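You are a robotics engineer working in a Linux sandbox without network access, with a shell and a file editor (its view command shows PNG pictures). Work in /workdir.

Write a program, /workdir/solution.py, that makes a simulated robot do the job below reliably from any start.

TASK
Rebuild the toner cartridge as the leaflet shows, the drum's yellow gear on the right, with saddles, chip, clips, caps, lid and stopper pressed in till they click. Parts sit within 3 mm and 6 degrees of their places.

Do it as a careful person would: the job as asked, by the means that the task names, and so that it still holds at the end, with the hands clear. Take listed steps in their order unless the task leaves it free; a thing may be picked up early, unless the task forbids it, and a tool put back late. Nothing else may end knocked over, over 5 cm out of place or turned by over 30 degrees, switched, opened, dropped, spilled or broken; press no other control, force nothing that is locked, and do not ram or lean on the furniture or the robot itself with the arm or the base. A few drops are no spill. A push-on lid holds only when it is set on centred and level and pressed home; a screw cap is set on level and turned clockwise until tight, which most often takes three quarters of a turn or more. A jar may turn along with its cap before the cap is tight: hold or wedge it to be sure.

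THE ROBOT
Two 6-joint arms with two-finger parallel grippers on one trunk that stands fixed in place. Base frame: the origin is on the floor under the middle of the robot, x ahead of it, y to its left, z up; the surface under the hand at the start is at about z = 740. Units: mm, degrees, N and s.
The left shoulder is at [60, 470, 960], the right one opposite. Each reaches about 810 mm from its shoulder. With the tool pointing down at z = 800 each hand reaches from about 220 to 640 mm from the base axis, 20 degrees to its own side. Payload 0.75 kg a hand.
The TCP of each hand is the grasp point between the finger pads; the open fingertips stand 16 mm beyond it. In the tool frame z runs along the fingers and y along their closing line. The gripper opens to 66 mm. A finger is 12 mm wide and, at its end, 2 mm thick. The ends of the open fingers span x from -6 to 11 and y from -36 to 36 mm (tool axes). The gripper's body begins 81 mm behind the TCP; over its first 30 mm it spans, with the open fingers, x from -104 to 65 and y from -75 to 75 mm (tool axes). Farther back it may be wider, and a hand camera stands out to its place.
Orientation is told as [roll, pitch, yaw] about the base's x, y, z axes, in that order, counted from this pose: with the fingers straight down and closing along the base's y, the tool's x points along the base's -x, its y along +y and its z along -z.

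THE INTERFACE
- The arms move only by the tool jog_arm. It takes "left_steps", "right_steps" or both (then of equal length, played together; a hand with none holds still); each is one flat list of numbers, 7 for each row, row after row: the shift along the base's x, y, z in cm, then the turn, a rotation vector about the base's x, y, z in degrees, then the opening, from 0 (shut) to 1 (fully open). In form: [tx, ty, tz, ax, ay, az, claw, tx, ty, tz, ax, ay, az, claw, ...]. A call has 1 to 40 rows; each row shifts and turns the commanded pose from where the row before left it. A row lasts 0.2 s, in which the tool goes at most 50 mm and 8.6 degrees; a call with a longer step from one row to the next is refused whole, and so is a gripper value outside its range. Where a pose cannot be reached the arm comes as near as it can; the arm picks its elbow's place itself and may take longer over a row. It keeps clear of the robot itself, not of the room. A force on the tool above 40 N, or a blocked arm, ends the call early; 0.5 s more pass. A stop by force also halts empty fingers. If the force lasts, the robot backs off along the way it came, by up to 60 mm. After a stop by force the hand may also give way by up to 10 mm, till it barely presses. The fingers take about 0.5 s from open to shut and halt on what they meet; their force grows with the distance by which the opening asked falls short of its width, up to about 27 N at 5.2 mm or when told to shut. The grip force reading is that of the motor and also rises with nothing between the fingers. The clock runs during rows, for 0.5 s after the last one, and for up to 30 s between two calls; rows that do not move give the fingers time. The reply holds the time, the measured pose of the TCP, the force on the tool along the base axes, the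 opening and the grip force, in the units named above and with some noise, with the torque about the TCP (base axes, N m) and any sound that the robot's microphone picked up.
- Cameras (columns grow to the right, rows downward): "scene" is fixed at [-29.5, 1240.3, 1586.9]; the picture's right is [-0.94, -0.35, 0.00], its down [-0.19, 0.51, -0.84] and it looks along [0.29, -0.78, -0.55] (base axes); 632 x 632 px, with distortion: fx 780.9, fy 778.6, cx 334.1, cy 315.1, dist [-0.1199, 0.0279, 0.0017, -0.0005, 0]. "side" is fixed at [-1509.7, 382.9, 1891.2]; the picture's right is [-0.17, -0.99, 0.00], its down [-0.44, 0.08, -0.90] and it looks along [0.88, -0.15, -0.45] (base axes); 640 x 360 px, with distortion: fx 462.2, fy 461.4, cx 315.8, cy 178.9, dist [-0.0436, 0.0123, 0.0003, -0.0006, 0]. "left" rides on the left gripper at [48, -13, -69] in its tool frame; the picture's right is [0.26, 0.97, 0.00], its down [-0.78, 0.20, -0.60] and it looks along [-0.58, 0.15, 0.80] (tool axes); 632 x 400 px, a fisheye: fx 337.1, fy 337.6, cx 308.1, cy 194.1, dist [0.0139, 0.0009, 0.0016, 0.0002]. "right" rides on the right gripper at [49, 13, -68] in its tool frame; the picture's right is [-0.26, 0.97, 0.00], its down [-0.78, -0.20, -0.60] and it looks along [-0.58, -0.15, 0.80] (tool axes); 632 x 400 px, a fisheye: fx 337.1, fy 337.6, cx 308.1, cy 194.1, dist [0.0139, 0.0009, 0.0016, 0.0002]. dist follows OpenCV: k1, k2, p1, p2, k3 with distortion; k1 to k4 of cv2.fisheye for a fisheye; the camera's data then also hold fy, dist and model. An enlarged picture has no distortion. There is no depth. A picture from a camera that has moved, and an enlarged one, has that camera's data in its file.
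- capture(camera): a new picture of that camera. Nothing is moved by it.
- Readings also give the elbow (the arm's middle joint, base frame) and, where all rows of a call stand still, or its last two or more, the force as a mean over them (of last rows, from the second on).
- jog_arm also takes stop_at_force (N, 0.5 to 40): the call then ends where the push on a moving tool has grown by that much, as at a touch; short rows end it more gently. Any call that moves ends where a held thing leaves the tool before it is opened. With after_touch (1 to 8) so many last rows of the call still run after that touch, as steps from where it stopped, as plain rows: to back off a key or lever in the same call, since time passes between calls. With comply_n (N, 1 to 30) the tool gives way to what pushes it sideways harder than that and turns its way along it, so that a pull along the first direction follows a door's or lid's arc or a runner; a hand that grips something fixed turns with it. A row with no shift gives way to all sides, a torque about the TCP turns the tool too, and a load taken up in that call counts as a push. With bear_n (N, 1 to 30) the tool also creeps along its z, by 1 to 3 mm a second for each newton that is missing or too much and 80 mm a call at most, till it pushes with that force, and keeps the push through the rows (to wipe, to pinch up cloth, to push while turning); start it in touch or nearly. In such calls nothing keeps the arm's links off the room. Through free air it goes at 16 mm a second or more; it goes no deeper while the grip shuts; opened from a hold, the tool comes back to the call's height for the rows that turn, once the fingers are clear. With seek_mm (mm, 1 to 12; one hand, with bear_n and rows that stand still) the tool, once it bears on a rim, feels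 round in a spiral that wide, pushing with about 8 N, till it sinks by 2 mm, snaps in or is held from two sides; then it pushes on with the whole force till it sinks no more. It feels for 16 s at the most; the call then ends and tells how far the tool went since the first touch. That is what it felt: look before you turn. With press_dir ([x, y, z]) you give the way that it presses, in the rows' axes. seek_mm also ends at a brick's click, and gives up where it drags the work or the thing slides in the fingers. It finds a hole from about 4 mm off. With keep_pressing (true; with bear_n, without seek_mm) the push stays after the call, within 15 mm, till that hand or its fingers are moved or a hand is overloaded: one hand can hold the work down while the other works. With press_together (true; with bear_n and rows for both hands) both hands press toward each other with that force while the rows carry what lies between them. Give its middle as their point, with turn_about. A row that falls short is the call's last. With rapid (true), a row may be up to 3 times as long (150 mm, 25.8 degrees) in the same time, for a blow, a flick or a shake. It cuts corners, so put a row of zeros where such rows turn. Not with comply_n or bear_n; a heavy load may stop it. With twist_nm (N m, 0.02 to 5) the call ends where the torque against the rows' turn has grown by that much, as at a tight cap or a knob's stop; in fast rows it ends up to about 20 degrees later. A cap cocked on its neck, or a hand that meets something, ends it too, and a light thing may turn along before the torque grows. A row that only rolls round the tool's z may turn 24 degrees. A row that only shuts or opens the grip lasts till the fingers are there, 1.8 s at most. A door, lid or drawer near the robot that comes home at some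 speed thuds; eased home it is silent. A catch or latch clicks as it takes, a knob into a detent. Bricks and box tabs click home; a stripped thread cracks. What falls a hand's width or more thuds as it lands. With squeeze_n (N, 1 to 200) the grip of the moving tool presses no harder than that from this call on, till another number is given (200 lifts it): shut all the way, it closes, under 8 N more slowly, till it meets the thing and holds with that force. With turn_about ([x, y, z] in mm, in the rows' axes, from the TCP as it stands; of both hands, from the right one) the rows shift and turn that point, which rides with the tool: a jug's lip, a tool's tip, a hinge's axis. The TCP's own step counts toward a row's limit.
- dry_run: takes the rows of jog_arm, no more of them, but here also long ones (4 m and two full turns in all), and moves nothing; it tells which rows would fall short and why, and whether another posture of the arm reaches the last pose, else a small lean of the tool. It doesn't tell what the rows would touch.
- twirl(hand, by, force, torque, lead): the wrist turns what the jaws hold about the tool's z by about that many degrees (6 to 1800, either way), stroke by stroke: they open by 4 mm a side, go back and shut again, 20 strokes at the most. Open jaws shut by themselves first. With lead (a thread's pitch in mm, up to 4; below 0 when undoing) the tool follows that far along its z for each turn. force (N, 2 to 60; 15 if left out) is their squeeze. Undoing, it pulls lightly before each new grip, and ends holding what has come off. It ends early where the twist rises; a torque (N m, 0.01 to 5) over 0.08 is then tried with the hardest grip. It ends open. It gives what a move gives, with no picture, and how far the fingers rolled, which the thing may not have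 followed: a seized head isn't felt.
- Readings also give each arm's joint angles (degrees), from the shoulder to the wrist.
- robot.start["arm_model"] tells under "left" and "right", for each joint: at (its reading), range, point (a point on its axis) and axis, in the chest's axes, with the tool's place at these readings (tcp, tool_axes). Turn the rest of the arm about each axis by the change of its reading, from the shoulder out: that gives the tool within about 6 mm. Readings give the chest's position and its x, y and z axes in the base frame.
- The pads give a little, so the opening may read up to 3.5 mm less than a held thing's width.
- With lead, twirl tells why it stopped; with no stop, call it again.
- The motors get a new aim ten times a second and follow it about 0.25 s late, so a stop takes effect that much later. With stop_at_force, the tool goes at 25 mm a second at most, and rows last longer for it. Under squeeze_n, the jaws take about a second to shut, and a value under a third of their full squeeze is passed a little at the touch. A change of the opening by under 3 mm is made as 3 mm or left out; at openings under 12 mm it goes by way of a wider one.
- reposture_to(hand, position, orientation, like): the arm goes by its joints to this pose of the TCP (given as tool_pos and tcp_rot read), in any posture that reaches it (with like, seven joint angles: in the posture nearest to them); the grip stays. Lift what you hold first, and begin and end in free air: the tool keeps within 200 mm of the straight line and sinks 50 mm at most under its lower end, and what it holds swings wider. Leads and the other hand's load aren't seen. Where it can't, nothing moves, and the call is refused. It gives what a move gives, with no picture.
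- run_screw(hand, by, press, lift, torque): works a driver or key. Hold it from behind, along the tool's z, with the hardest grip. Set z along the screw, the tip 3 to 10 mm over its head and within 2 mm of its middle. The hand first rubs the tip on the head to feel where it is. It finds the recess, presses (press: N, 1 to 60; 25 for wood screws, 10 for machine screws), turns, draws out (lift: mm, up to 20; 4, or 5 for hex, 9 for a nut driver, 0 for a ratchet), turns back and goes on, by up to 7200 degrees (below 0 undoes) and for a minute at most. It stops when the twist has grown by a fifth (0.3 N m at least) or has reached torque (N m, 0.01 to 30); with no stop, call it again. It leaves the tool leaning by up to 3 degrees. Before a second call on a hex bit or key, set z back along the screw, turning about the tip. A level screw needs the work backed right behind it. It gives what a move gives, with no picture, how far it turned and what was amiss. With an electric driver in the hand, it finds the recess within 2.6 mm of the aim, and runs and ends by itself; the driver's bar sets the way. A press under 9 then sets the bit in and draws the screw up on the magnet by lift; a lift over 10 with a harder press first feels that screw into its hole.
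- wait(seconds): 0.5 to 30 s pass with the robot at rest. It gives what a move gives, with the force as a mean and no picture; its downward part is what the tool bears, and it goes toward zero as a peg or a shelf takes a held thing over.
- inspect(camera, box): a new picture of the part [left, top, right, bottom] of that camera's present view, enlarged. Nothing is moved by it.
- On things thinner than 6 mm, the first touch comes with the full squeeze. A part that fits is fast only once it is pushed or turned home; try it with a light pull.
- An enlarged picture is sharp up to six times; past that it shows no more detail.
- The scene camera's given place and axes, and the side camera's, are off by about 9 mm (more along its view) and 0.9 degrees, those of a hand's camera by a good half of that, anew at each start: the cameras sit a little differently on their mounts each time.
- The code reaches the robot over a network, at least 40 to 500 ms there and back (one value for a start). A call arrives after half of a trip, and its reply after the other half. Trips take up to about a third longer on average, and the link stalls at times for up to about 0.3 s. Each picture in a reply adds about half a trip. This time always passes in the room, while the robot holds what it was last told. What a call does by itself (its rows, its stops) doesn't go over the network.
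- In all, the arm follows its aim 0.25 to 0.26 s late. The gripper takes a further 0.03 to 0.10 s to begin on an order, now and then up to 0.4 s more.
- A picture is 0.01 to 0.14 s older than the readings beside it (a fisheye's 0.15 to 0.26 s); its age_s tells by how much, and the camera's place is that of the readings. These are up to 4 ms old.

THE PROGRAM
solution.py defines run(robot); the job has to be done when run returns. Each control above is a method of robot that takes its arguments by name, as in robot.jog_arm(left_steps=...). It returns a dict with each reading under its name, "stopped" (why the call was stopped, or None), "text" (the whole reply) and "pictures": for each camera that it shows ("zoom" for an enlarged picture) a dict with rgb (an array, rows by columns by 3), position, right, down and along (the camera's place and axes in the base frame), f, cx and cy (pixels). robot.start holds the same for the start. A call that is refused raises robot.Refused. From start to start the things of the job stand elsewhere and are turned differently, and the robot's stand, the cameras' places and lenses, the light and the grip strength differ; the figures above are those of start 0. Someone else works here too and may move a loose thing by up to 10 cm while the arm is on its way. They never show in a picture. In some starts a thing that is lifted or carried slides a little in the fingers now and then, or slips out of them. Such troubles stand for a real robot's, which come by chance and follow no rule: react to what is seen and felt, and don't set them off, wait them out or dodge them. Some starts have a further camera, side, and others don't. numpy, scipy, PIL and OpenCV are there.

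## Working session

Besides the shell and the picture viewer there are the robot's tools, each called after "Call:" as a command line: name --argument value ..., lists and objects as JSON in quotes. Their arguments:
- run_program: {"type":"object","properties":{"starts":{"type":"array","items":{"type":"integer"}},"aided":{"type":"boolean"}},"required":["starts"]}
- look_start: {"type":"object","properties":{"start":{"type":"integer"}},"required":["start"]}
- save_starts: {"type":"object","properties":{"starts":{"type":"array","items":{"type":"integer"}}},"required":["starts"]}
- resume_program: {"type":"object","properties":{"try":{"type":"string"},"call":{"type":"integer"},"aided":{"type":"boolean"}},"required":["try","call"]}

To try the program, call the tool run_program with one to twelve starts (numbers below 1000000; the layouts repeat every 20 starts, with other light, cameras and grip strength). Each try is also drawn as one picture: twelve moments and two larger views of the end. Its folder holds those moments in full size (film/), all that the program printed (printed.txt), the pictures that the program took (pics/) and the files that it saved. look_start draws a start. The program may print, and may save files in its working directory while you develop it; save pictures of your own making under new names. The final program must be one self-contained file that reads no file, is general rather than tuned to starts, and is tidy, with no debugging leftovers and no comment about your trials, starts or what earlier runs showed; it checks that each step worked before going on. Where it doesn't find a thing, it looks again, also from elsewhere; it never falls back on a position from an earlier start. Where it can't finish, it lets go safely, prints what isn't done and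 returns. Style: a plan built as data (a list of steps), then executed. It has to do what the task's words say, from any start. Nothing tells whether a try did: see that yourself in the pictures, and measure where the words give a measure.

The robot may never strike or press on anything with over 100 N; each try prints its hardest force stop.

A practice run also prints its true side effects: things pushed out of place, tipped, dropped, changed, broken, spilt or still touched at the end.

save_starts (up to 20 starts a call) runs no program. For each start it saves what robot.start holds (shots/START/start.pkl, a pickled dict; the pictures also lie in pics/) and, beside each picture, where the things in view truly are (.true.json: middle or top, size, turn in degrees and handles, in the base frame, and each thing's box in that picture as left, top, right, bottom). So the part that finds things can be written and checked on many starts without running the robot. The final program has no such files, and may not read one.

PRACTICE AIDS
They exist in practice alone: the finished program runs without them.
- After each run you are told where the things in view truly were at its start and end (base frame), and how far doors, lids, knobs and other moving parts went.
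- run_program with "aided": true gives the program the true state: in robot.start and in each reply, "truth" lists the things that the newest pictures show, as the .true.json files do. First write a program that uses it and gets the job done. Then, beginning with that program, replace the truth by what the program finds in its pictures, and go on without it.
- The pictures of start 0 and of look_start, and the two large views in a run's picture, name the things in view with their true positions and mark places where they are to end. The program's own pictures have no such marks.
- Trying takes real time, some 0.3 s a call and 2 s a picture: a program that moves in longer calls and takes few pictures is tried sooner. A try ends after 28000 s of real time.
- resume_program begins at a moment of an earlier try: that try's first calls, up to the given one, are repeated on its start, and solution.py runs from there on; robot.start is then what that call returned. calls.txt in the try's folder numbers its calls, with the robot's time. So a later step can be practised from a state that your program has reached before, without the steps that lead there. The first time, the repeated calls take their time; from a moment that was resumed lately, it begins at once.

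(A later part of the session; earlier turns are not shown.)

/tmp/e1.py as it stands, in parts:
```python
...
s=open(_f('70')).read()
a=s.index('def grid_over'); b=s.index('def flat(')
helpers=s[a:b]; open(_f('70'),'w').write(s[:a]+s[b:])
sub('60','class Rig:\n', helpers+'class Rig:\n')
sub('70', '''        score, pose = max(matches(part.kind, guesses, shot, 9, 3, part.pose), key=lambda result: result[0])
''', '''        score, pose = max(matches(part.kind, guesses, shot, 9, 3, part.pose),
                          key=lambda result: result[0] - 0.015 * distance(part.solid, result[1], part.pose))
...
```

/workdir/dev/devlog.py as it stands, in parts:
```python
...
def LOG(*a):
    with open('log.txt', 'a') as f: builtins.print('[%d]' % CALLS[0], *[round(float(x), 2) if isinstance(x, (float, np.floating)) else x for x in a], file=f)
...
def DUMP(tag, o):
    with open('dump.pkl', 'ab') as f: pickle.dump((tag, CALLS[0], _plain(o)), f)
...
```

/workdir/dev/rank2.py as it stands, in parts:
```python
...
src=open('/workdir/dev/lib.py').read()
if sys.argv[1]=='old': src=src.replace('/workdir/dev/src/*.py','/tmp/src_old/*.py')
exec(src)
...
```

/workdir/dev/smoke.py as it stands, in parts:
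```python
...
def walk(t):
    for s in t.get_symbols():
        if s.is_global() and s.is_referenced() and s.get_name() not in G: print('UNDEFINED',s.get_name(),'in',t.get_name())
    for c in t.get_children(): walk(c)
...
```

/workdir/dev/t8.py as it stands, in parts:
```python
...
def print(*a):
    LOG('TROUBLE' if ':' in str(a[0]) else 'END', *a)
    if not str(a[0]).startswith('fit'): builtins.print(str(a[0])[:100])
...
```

View /workdir/runs/050_start138/film.png

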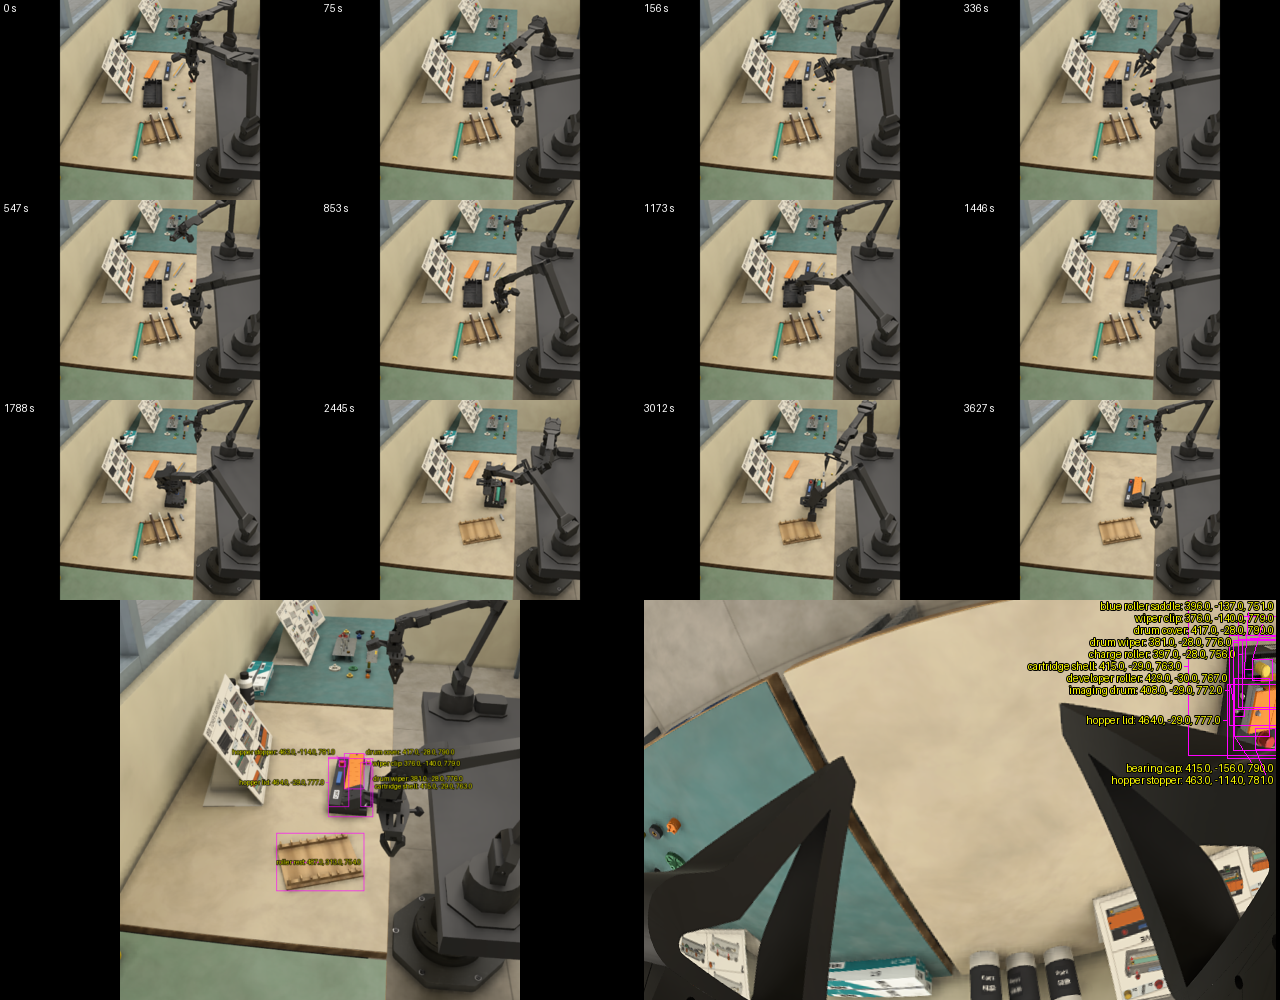

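```bash
cd /workdir; cat dev/src/10* dev/src/20* dev/src/40*
```

```text
import re
from collections import namedtuple
from functools import cache, cached_property, partial
from itertools import product

import cv2
import numpy as np
from scipy.linalg import block_diag
from scipy.optimize import least_squares
from scipy.spatial.transform import Rotation

TABLE = 740.0
X, Y, Z = np.eye(3)


class Trouble(Exception):
    """A step did not work out; it may be tried again."""


# ---------------------------------------------------------------- poses (4 x 4, mm and degrees)

def unit(v):
    return v / np.maximum(np.linalg.norm(v, axis=-1, keepdims=True), 1e-12)


def shift(*v):
    T = np.eye(4)
    T[:3, 3] = np.ravel(v)
    return T


def turn(vector):
    T = np.eye(4)
    T[:3, :3] = cv2.Rodrigues(np.radians(np.asarray(vector, float)))[0]
    return T


def inv(T):
    return np.linalg.inv(T)


def apply(T, points):
    return np.asarray(points, float) @ T[:3, :3].T + T[:3, 3]


def nudge(T, step):
    """T shifted by step[:3] and turned about its own origin by step[3:], along the outer axes."""
    moved = turn(step[3:]) @ T
    moved[:3, 3] = T[:3, 3] + step[:3]
    return moved


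def step_between(A, B):
    """The step that nudges A onto B."""
    return np.r_[B[:3, 3] - A[:3, 3], Rotation.from_matrix(B[:3, :3] @ A[:3, :3].T).as_rotvec(degrees=True)]


def heading(v):
    return np.degrees(np.arctan2(v[1], v[0]))

# ---------------------------------------------------------------- solids made of convex pieces

# A piece spans two rings of corners. Of a round one only the outline shows; a shiny one shows no true edges.
Piece = namedtuple('Piece', 'a b paint round shiny', defaults=(None, False, False))


def prism(axis, low, high, outline, paint=None):
    outline = np.array(outline, float)
    return Piece(np.insert(outline, axis, low, 1), np.insert(outline, axis, high, 1), paint)


def rectangle(x0, x1, y0, y1, z):
    return np.array([(x0, y0, z), (x1, y0, z), (x1, y1, z), (x0, y1, z)], float)


def box(x0, x1, y0, y1, z0, z1, paint=None):
    return Piece(rectangle(x0, x1, y0, y1, z0), rectangle(x0, x1, y0, y1, z1), paint)


def rod(axis, low, high, radius, paint=None, at=(0, 0), taper=0.0, shiny=False):
    count = 12 if radius < 5 else 24
    angles = np.arange(count) * 2 * np.pi / count
    ring = np.c_[np.cos(angles), np.sin(angles)]
    return Piece(np.insert(at + ring * radius, axis, low, 1), np.insert(at + ring * (radius - taper), axis, high, 1),
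                 paint, True, shiny)


def mirrored(pieces, axis=0):
    flip = 1 - 2 * np.eye(3)[axis]
    return pieces + [p._replace(a=p.a * flip, b=p.b * flip) for p in pieces]


def spaced(length, pitch):
    count = max(1, round(length / pitch))
    return (np.arange(count) + 0.5) / count


def faces_of(piece):
    """The corner lists of a piece's sides, then of its two ends."""
    a, b = piece.a, piece.b
    return [np.array([a[i - 1], a[i], b[i], b[i - 1]]) for i in range(len(a))] + [a, b]


class Solid:
    """A union of pieces, with sample points on its edges (rim) and on its faces (skin)."""

    def __init__(self, pieces, pitch):
        self.pieces = pieces
        self.corners = np.concatenate([np.r_[p.a, p.b] for p in pieces])
        self.low, self.high = self.corners.min(0), self.corners.max(0)
        self.middle, self.radius = (self.low + self.high) / 2, np.linalg.norm(self.high - self.low) / 2
        planes = [[self.plane(face, p) for face in faces_of(p)] for p in pieces]
        self.first = np.cumsum([0] + [len(group) for group in planes[:-1]])
        self.planes = np.concatenate(planes).astype('f4')
        self.sample_edges(planes, pitch)
        self.sample_faces(planes, 2.5 * pitch)
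        self.probes = np.r_[self.corners, self.rim[::2], self.skin]

    @staticmethod
    def plane(face, piece):
        normal = unit(np.cross(face, np.roll(face, -1, 0)).sum(0))
        normal *= np.sign((face.mean(0) - np.r_[piece.a, piece.b].mean(0)) @ normal)
        return np.r_[normal, normal @ face.mean(0)]

    def sample_edges(self, planes, pitch):
        rows = []
        for p, group in zip(self.pieces, planes):
            n = len(p.a)
            for i in range(n):
                for u, v, other, soft in ((p.a[i - 1], p.a[i], n, False), (p.b[i - 1], p.b[i], n + 1, False),
                                          (p.a[i], p.b[i], (i + 1) % n, p.round)):
                    length = np.linalg.norm(v - u)
                    if length > 0.3 and not p.shiny:
                        same = np.r_[(v - u) / length, group[i][:3], group[other][:3], soft]
                        rows += [np.r_[u + (v - u) * s, same] for s in spaced(length, pitch * np.clip(length / 40, 1, 2))]
        rows = np.array(rows)
        at, along, one, two, soft = *np.split(rows[:, :12], 4, 1), rows[:, 12] > 0
        filled = sum((self.depth(at + 0.08 * (np.cos(t) * one + np.sin(t) * np.cross(along, one))) < 0).astype(int)
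                     for t in (np.arange(24) + 0.5) * np.pi / 12)
        keep = np.where(soft, self.depth(at + 0.1 * unit(one + two)) > 0, (filled != 12) & (filled < 23))
        self.rim, self.along, self.sides, self.soft = at[keep], along[keep], (one[keep], two[keep]), soft[keep]

    def sample_faces(self, planes, pitch):
        rows, paints = [], []
        for p, group in zip(self.pieces, planes):
            for face, plane in zip(faces_of(p), group):
                if len(face) == 4:
                    u, v = face[1] - face[0], face[2] - face[3]
                    points = [(face[0] + u * s) * (1 - t) + (face[3] + v * s) * t
                              for s in spaced(np.linalg.norm(u), pitch)
                              for t in spaced(np.linalg.norm(face[3] - face[0]), pitch)]
                else:
                    centre = face.mean(0)
                    points = [centre + (corner - centre) * s for corner in face[::2]
                              for s in spaced(np.linalg.norm(corner - centre), pitch)]
                rows += [np.r_[point, plane[:3]] for point in points]
                paints += [p.paint] * len(points)
        rows = np.array(rows)
        keep = self.depth(rows[:, :3] + 0.05 * rows[:, 3:]) > 0
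        self.skin, self.normals, self.paints = rows[keep, :3], rows[keep, 3:], np.array(paints)[keep]

    def depth(self, points):
        """Roughly how far outside the points are; negative inside."""
        return np.maximum.reduceat(points.astype('f4') @ self.planes[:, :3].T - self.planes[:, 3], self.first, 1).min(1)

    def hides(self, eye, points, grow=-0.04):
        room = (self.planes[:, 3] + grow - self.planes[:, :3] @ eye).astype('f4')
        rate = (points - eye).astype('f4') @ self.planes[:, :3].T
        ahead = rate > -1e-6
        cross = room / np.where(np.abs(rate) < 1e-6, 1e-6, rate)
        enter = np.maximum.reduceat(np.where(ahead, 0, cross), self.first, 1)
        leave = np.minimum.reduceat(np.where(ahead, cross, 1), self.first, 1)
        return (enter < np.minimum(leave, 1)).any(1)

    def outline(self, eye, most):
        """Points of the edges that show from the eye, and the edges' directions there."""
        one, two = (((eye - self.rim) * side).sum(1) > 0 for side in self.sides)
        shown = thinned(np.flatnonzero(np.where(self.soft, one != two, one | two)), 2 * most)
        shown = shown[~self.hides(eye, self.rim[shown])]
        return self.rim[shown], self.along[shown]


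def thinned(items, most):
    return items[np.linspace(0, len(items) - 1, min(len(items), most)).astype(int)]


# A solid at a pose, and how many millimetres others must keep away from it.
Body = namedtuple('Body', 'solid pose margin', defaults=(0.0,))


def touches(movers, obstacles, margin=0.0):
    for mover in movers:
        centre = apply(mover.pose, mover.solid.middle)
        for solid, pose, own_margin in obstacles:
            near, back = margin + mover.margin + own_margin, inv(pose)
            spot = apply(back, centre)
            if np.linalg.norm(spot - np.clip(spot, solid.low, solid.high)) < mover.solid.radius + near:
                points = apply(back @ mover.pose, mover.solid.probes)
                points = points[((points > solid.low - near) & (points < solid.high + near)).all(1)]
                if len(points) and solid.depth(points).min() < near:
                    return True
    return False

# ---------------------------------------------------------------- the arms

UPPER_ARM, FOREARM, HAND = np.hypot(300, 60), 300.0, 199.75
CRANK = np.degrees(np.arctan2(60, 300))
LOWEST = np.array([-120, -95, 30, -150, 15, -165])
HIGHEST = np.array([120, 66, 170, 150, 118, 165])
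SAG = np.array([0, -1.5, -0.3, 0, -0.15, 0])
STICTION = np.array([0.22, 0.68, 0.28, 0.08, 0.05, 0.2])
STIFFNESS = np.array([43, 265, 227, 78, 37, 10.4])
FULL_GAP = 66.0
STILL = [np.zeros(6)]

FINGER_SECTIONS = [rectangle(-1.8, 7.8, 0, 1.6, 16), np.array([(-16.5, 4.3, -28), (17.5, 4.3, -28), (17.5, 19.5, -28), (-11.5, 19.5, -28)]),
                   rectangle(-24, 25, 6.3, 26, -46), rectangle(-24, 27, 7.5, 28, -58), rectangle(-18, 24, 7.5, 22, -68)]
FINGER = Solid([Piece(a, b) for a, b in zip(FINGER_SECTIONS, FINGER_SECTIONS[1:])], 1.5)
PALM = Solid([box(-18, 24, -74, 74, -98, -68), box(42, 65, -25, 25, -95, -70), box(-28, 28, -28, 28, -200, -98),
              prism(1, -22, 22, [(-98.5, -95.7), (-60.5, -113.5), (-20, -110), (-20, -134), (-70, -134), (-108, -116.5)])], 4)
UPPER_LINK = Solid([box(-45, 45, -45, 45, 60, UPPER_ARM + 35)], 10)
FORE_LINK = Solid([box(-30, FOREARM + 30, -35, 35, -30, 30)], 10)


class FingerEdges:
    """The edges of both fingers that show in the hand's own camera."""
    CORNERS = np.array([(15.7, 16.1, -20.2), (7.9, 1.58, 16.2), (7.8, 0.18, 15.95), (-1.65, -0.08, 15.2), (-13.5, 3.1, -19.8)])
    middle, radius = np.array([3, 0, 8.0]), 10.0

    def __init__(self, gap):
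        rows = np.array([np.r_[a + (b - a) * s + Y * gap / 2, unit(b - a)] for a, b in zip(self.CORNERS, self.CORNERS[1:])
                         for s in spaced(np.linalg.norm(b - a), 0.5)])
        self.rows = np.r_[rows, rows * [1, -1, 1, 1, -1, 1]]

    def outline(self, eye, most):
        return np.split(thinned(self.rows, most), 2, 1)


def fingers(tool, gap, margin=0.0):
    return [Body(FINGER, tool @ np.diag([1, k, 1, 1]) @ shift(Y * gap / 2), margin) for k in (1, -1)]


def clicks_in(reply):
    """A catch snaps as it takes and pops as it lets go."""
    return re.findall(r'\b(?:snap|pop)\b', reply['text'])


class Arm:
    """One arm. Joint angles are true ones (readings plus offset) unless they are named otherwise."""

    def __init__(self, robot, hand, sounds):
        self.robot, self.hand, self.sounds = robot, hand, sounds
        self.side = 1.0 if hand == 'right' else -1.0
        self.shoulder = np.array([60, -470 * self.side, 960.0])
        self.mount = self.seen_mount = shift(47.8, 12.67 * self.side, -69.45) @ turn(Z * (90 + 14.9 * self.side)) @ turn(X * -36.67)
        self.offset = np.zeros(6)
        self.opening = FULL_GAP
        self.lens = robot.start['pictures'][hand]
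        self.twin = self.held = self.grasp = None
        self.note(robot.start)
        self.aim = self.angles

    def note(self, reply):
        tool = np.eye(4)
        tool[:3, :3] = Rotation.from_euler('xyz', reply[self.hand + '_tcp_rot'], degrees=True).as_matrix() * [-1, 1, -1]
        tool[:3, 3] = reply[self.hand + '_tool_pos']
        self.reading = self.solve(tool)
        self.gap = reply[self.hand + '_finger_gap']
        self.reply = reply

    @property
    def angles(self):
        return self.reading + self.offset

    @property
    def tool(self):
        return self.forward(self.angles)

    def frames(self, q):
        """The poses of the upper arm at the shoulder, the forearm at the elbow, the wrist and the tool."""
        upper = shift(self.shoulder) @ turn(Z * self.side * q[0]) @ turn(Y * (q[1] + CRANK))
        fore = upper @ shift(0, 0, UPPER_ARM) @ turn(Y * (q[2] - CRANK - 90))
        wrist = fore @ shift(FOREARM, 0, 0) @ turn(X * self.side * q[3]) @ turn(Y * q[4]) @ turn(X * self.side * q[5])
        return upper, fore, wrist, wrist @ shift(HAND, 0, 0) @ turn(Y * 90)

    def forward(self, q):
        return self.frames(q)[3]

    def bodies(self, q, gap):
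        upper, fore, _, tool = self.frames(q)
        return fingers(tool, gap) + [Body(PALM, tool, 4), Body(FORE_LINK, fore, 10), Body(UPPER_LINK, upper, 10)]

    def load(self, q):
        """The body of what the hand holds, in a list."""
        return [Body(self.held.solid, self.forward(q) @ inv(self.grasp))] if self.held else []

    def lowest(self, q):
        return min(apply(pose, solid.corners)[:, 2].min() for solid, pose, _ in self.bodies(q, self.gap) + self.load(q))

    def solve(self, T):
        """Joint angles for one tool pose or a stack of them; the elbow is straight where it is too far."""
        x, z = T[..., :3, 0], T[..., :3, 2]
        w = T[..., :3, 3] - HAND * z - self.shoulder
        d = np.minimum(np.linalg.norm(w, axis=-1), UPPER_ARM + FOREARM - 1e-6)
        swing = np.arctan2(w[..., 1], w[..., 0])
        inner = np.arccos(np.clip((UPPER_ARM ** 2 + d * d - FOREARM ** 2) / (2 * UPPER_ARM * d), -1, 1))
        lift = np.arctan2(np.hypot(w[..., 0], w[..., 1]), w[..., 2]) - inner
        bend = np.arccos(np.clip((d * d - UPPER_ARM ** 2 - FOREARM ** 2) / (2 * UPPER_ARM * FOREARM), -1, 1))
        fore = np.stack([np.sin(lift + bend) * np.cos(swing), np.sin(lift + bend) * np.sin(swing),
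                         np.cos(lift + bend)], -1)
        across = np.stack([-np.sin(swing), np.cos(swing), 0 * swing], -1)
        roll = np.arctan2((z * across).sum(-1), -(z * np.cross(fore, across)).sum(-1))
        pitch = np.arccos(np.clip((z * fore).sum(-1), -1, 1))
        spin = np.arctan2((fore * np.cross(z, x)).sum(-1), -(fore * x).sum(-1))
        q = np.degrees(np.stack([swing, lift, bend, roll, pitch, spin], -1))
        return q * [self.side, 1, 1, self.side, 1, self.side] + [0, -CRANK, CRANK, 0, 0, 0]

    def strain(self, T):
        """How awkward tool poses are for this arm; infinite where they cannot be reached."""
        q = self.solve(T)
        room = np.minimum(q - LOWEST, HIGHEST - q)
        cost = (np.maximum(1 - room / [20, 10, 30, 40, 20, 20], 0) ** 2).sum(-1) + (q[..., 3] / 120) ** 2
        return np.where(room.min(-1) >= 0, cost, np.inf)

    def jacobian(self, point):
        """The step of a point that rides with the tool for a degree of each joint, as columns."""
        local = inv(self.tool) @ shift(point)
        return np.array([step_between(shift(point), self.forward(self.angles + 0.01 * e) @ local) for e in np.eye(6)]).T * 100

    def yielding(self, point, force):
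        """How far each joint's command must lie beyond it for that point to push with that force."""
        return np.degrees(np.degrees(force @ self.jacobian(point)[:3] / 1000) / STIFFNESS)

    def line(self, start, goal, pace=12.0):
        """Joint angles along a straight line that starts and ends gently; pace in mm a row."""
        step = step_between(start, goal)
        length = max(np.linalg.norm(step[:3]), np.linalg.norm(step[3:]) * 5)
        return [self.solve(nudge(start, step * s)) for s in eased(length / pace)]

    def sweep(self, start, goal, pace=30.0):
        """Joint angles that change evenly, starting and ending gently."""
        d = np.abs(goal - start)
        length = max(10 * np.hypot(d[0], d[1] + d[2] / 2) + 4 * (d[3] + d[4]), 5 * np.hypot(d[1:5].sum(), d[0] + d[5]))
        return [start + (goal - start) * s for s in eased(length / pace)]

    def follow(self, path, hold=False, trust=1.0):
        """Play joint angles. Each joint is led by as much as it sticks, and let go of at the end unless it is to hold.
        By what the joints then miss their goal, with so much trust, their commands were off."""
        at, way, aims = self.angles, np.zeros(6), []
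        for q in path:
            moving = np.abs(q - at) > 0.03
            at, way = np.where(moving, q, at), np.where(moving, np.sign(q - at), way)
            aims.append(at + way * STICTION)
        self.command(aims + [aims[-1]] * 2 + ([] if hold else [aims[-1], at]))
        self.aim = self.aim + trust * (self.angles - at)

    def advance(self, step):
        """Go on by a step the way that the joints already pull. Only rows that do not turn are followed finely."""
        change = self.solve(shift(step) @ self.tool) - self.angles
        count = max(1, round(np.linalg.norm(step) / 2))
        self.command([self.aim + change * k / count for k in range(1, count + 1)] + [self.aim + change] * 2, turning=False)

    def approach(self, goal, way, points, within):
        """Come up to a goal along a way, again and again till the points, given in the tool's frame, are on course."""
        start = shift(-way * 7) @ goal
        for attempt in range(12):
            self.follow(self.line(self.tool, start, 6) + self.line(start, goal, 3), hold=True, trust=0.6 if attempt else 1.0)
            miss = np.linalg.norm(np.cross(apply(self.tool, points) - apply(goal, points), way), axis=1).max()
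            if miss < within * (1 + attempt / 10):
                break
        LOG('    approach', attempt + 1, miss)

    def relax(self):
        self.command([self.angles] * 2)

    def grip(self, opening):
        self.opening = opening
        self.play(STILL * 3)

    def command(self, aims, turning=True):
        """Take the joints' commands through these angles."""
        poses = [self.forward(q - self.offset + SAG) for q in [self.aim, *aims]]
        rows, self.aim = [], aims[-1]
        for a, b in zip(poses, poses[1:]):
            step = step_between(a, b) * np.repeat([1, turning], 3)
            count = int(max(np.linalg.norm(step[:3]) / 48, np.linalg.norm(step[3:]) / 8.3)) + 1
            rows += [step / count] * count
        self.play(rows)

    def play(self, rows):
        """Send rows (mm and degrees)."""
        claw = float(np.clip(self.opening / FULL_GAP, 0, 1))
        for k in range(0, len(rows), 40):
            flat = [float(v) for row in rows[k:k + 40] for v in (*row[:3] / 10, *row[3:], claw)]
            self.note(self.robot.jog_arm(**{self.hand + '_steps': flat}))
            self.twin.note(self.reply)
            self.sounds += clicks_in(self.reply)
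            if self.reply['stopped']:
                self.aim = self.angles
                raise Trouble('the %s arm was stopped: %s' % (self.hand, self.reply['stopped']))


def eased(rows):
    count = int(rows * 1.5) + 2
    return (1 - np.cos(np.pi * np.arange(1, count + 1) / count)) / 2
```

```bash
cd /workdir; cat > dev/final.sh <<'E'
#!/bin/bash
# final.sh [target]: the sources without logging
cd /workdir; python3 - "${1:-solution.py}" <<'PY'
import glob,sys,re
text='\n\n\n'.join(open(f).read().strip('\n') for f in sorted(glob.glob('dev/src/*.py')))+'\n'
text=re.sub(r'(?m)^ *(LOG|DUMP)\(.*\n','',text)
assert 'LOG' not in text and 'DUMP' not in text
compile(text,'x','exec')
open(sys.argv[1],'w').write(text)
print(text.count('\n'),'lines; longest',max(map(len,text.split('\n'))))
PY
E
chmod +x dev/final.sh; dev/final.sh dev/final.py; python3 -m pyflakes dev/final.py 2>&1 | head; awk 'length>140{print FILENAME": "FNR": "length}' dev/final.py; python3 - <<'E'
import ast
src=open('/workdir/dev/final.py').read(); t=ast.parse(src)
# unused locals, functions and globals
import re,collections
names=collections.Counter(re.findall(r'[A-Za-z_]\w*',src))
print([n.name for n in ast.walk(t) if isinstance(n,(ast.FunctionDef,ast.ClassDef)) and names[n.name]<2])
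for f in ast.walk(t):
    if isinstance(f,ast.FunctionDef):
        st={n.id for n in ast.walk(f) if isinstance(n,ast.Name) and isinstance(n.ctx,ast.Store)}|{a.arg for a in f.args.args}
        ld={n.id for n in ast.walk(f) if isinstance(n,ast.Name) and isinstance(n.ctx,ast.Load)}
        u=st-ld-{'_','self'}
        if u: print(f.name,u)
print([n.id for s in t.body if isinstance(s,ast.Assign) for x in s.targets for n in ast.walk(x) if isinstance(n,ast.Name) and names[n.id]<2])
attrs=collections.Counter(re.findall(r'\.(\w+)',src))
print([a for a in set(re.findall(r'self\.(\w+)',src)) if attrs[a]<2 and names[a]<2])
E
```

```text
1992 lines; longest 157
python3.13: No module named pyflakes
dev/final.py: 1026: 146
dev/final.py: 1051: 148
dev/final.py: 1346: 143
dev/final.py: 1533: 157
dev/final.py: 1706: 144
['run']
outline {'eye'}
measure_mount {'attempt'}
survey {'found'}
bring_shell {'cost'}
[]
[]
```

```bash
cd /workdir; awk 'length>120' dev/final.py | wc -l; awk 'length>130{print FNR": "$0}' dev/final.py
```

```text
84
379: FINGER_SECTIONS = [rectangle(-1.8, 7.8, 0, 1.6, 16), np.array([(-16.5, 4.3, -28), (17.5, 4.3, -28), (17.5, 19.5, -28), (-11.5, 19.5, -28)]),
418:         self.mount = self.seen_mount = shift(47.8, 12.67 * self.side, -69.45) @ turn(Z * (90 + 14.9 * self.side)) @ turn(X * -36.67)
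644:             if solid is not subject and seen.any() and in_line(self.eye, points[seen], apply(pose, solid.middle), solid.radius + margin):
685:         small = cv2.GaussianBlur(cv2.resize(self.image, None, fx=1 / step, fy=1 / step, interpolation=cv2.INTER_AREA), (0, 0), 0.6)
865:         before, behind = (cv2.remap(shot.image, shot.project(points + X * d).reshape(len(xs), -1, 2).astype('f4'), None, cv2.INTER_LINEAR)
880:     samples = [(name, p[:2], share / min(area, 40)) for name, area, share in zip(names, areas, areas ** 0.3 / (areas ** 0.3).sum())
963:         first, last = ([body for body in around if not touches(arm.bodies(q, arm.gap) + arm.load(q), [body], 7)] for q in (start, end))
969:                     min(map(arm.lowest, path)) > floor and self.clear(arm, [q for q in path if np.abs(q - start).max() > 2.5], 7, near, gap)
997:             arm.follow(self.route(arm, self.parking(arm)) or arm.sweep(arm.angles, up) + arm.sweep(up, arm.solve(self.parking(arm))))
1026:         return [self.shoot(arm, grid_over(end, 25, 25)) for end in ends if self.share_seen(arm, arm.tool, arm.gap, end[None], [part, self.shell])]
1051:                 if self.share_seen(arm, pose, FULL_GAP, points, but) >= need and self.clear(arm, [arm.solve(pose)], 25, self.obstacles(), FULL_GAP):
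1132:         guesses = [shift(ray * far * doubt / 2) @ moved_about(pose, apply(pose, solid.middle), np.r_[0, 0, 0, ray * roll * doubt / 7])
1163:                 self.face([arm], apply(shell.pose, grid_over(Z * 25, 110, 45)), (240, 300), (0, 20, 35, 48) if good else (0, 20, 30),
1226:         corners = [(x, y) for x, y in CORNER + CELL * np.argwhere(crowded[:-1] & crowded[1:]) * (8, 4) if x > 520 and abs(y) < 480]
1333:         near = [] if part.pose is None else [np.clip(part.middle[:2] + np.outer((-1, 1), np.full(2, 110 + part.solid.radius)), *WORKTOP)]
1334:         if not (near and self.examine(part)) and not any(self.search(part, self.scan(*stretch, 2)) for stretch in [*near, WORKTOP]):
1346:             arm = self.face(self.arms, apply(shell.pose, grid_over(Z * 25, 120, 55)), (260, 320), (0, 15, 30) if attempt else (0, 15), [shell])
1379:     for (middle, closing, width), angle, (depth, shallow) in product(kind.grips, angles, ((0, 0.5), (2, 0.25), (4.5, 0.05), (8, 0))):
1382:             if (depth > 2 or not kind.long) and not touches(fingers(pose @ shift(Z * 1.2), width + 1), [Body(kind.solid, np.eye(4))]):
1443:             extra += 4 * cramped(arm, shift(-Z * 25) @ tool, width) + 0.8 * touches(fingers(tool @ shift(Z * 3), width + 4), self.around)
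1496:             return (((place[0, 3] - depth) / 16) ** 2 + ((abs(place[1, 3]) - aside) / 50) ** 2 + ((heading(place[:, 0]) + 90) / 10) ** 2
1511:         return [Body(FOOTPRINT, pose) for pose in (*(nudge(self.shell.pose, step * share) for share in np.linspace(0, 1, 4)), place)]
1533:         end = Stand(self.arms, kind, shift(Z * part.drop) @ shell @ part.seat, around if direct else FURNITURE + [Body(self.shell.solid, shell)], tight=True)
1538:             spots = [Stand(self.arms, kind, pose, around, detour=sum(np.linalg.norm((pose - s.pose)[:2, 3]) for s in (start, end)))
1623:             return [tool @ moved_about(inv(tool) @ pose, TIP[0], np.array([x, 0, z, 0, tilt, 0])) for x, z, tilt in product(xs, zs, tilts)]
1666:             pose, _ = best_fit(shell._replace(pose=pose), shell.pose @ about(Z, 60) @ shift(X * 3) @ inv(about(Z, 60)), [shot], 2.5)
1694:         """Bring the other arm's camera to watch the part from another side, both ends of a long one; a list of that arm, if it can."""
1706:             other = self.face([arm.twin], apply(part.pose, thinned(part.solid.skin, 24)), (170, 230, 290), (15, 30, 45, 58), [part], alike, 0.8)
1712:         sunk = (1.5, 1.5, min(part.entry - 2.5, 0.6 * part.entry)) if part.push else (np.inf, np.inf, (part.entry + part.drop) / 2)
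1856:             stroke = np.array([shift(way * far + Z * high) @ start for far, high in ((0, LIFT), (0, 0), (length + 12, 0), (length, LIFT))])
1917:             if arm.held and (arm.gap < 0.5 or part.fitted or part is self.shell and (arm.tool @ inv(arm.grasp))[2, 3] < TABLE + 5):
```

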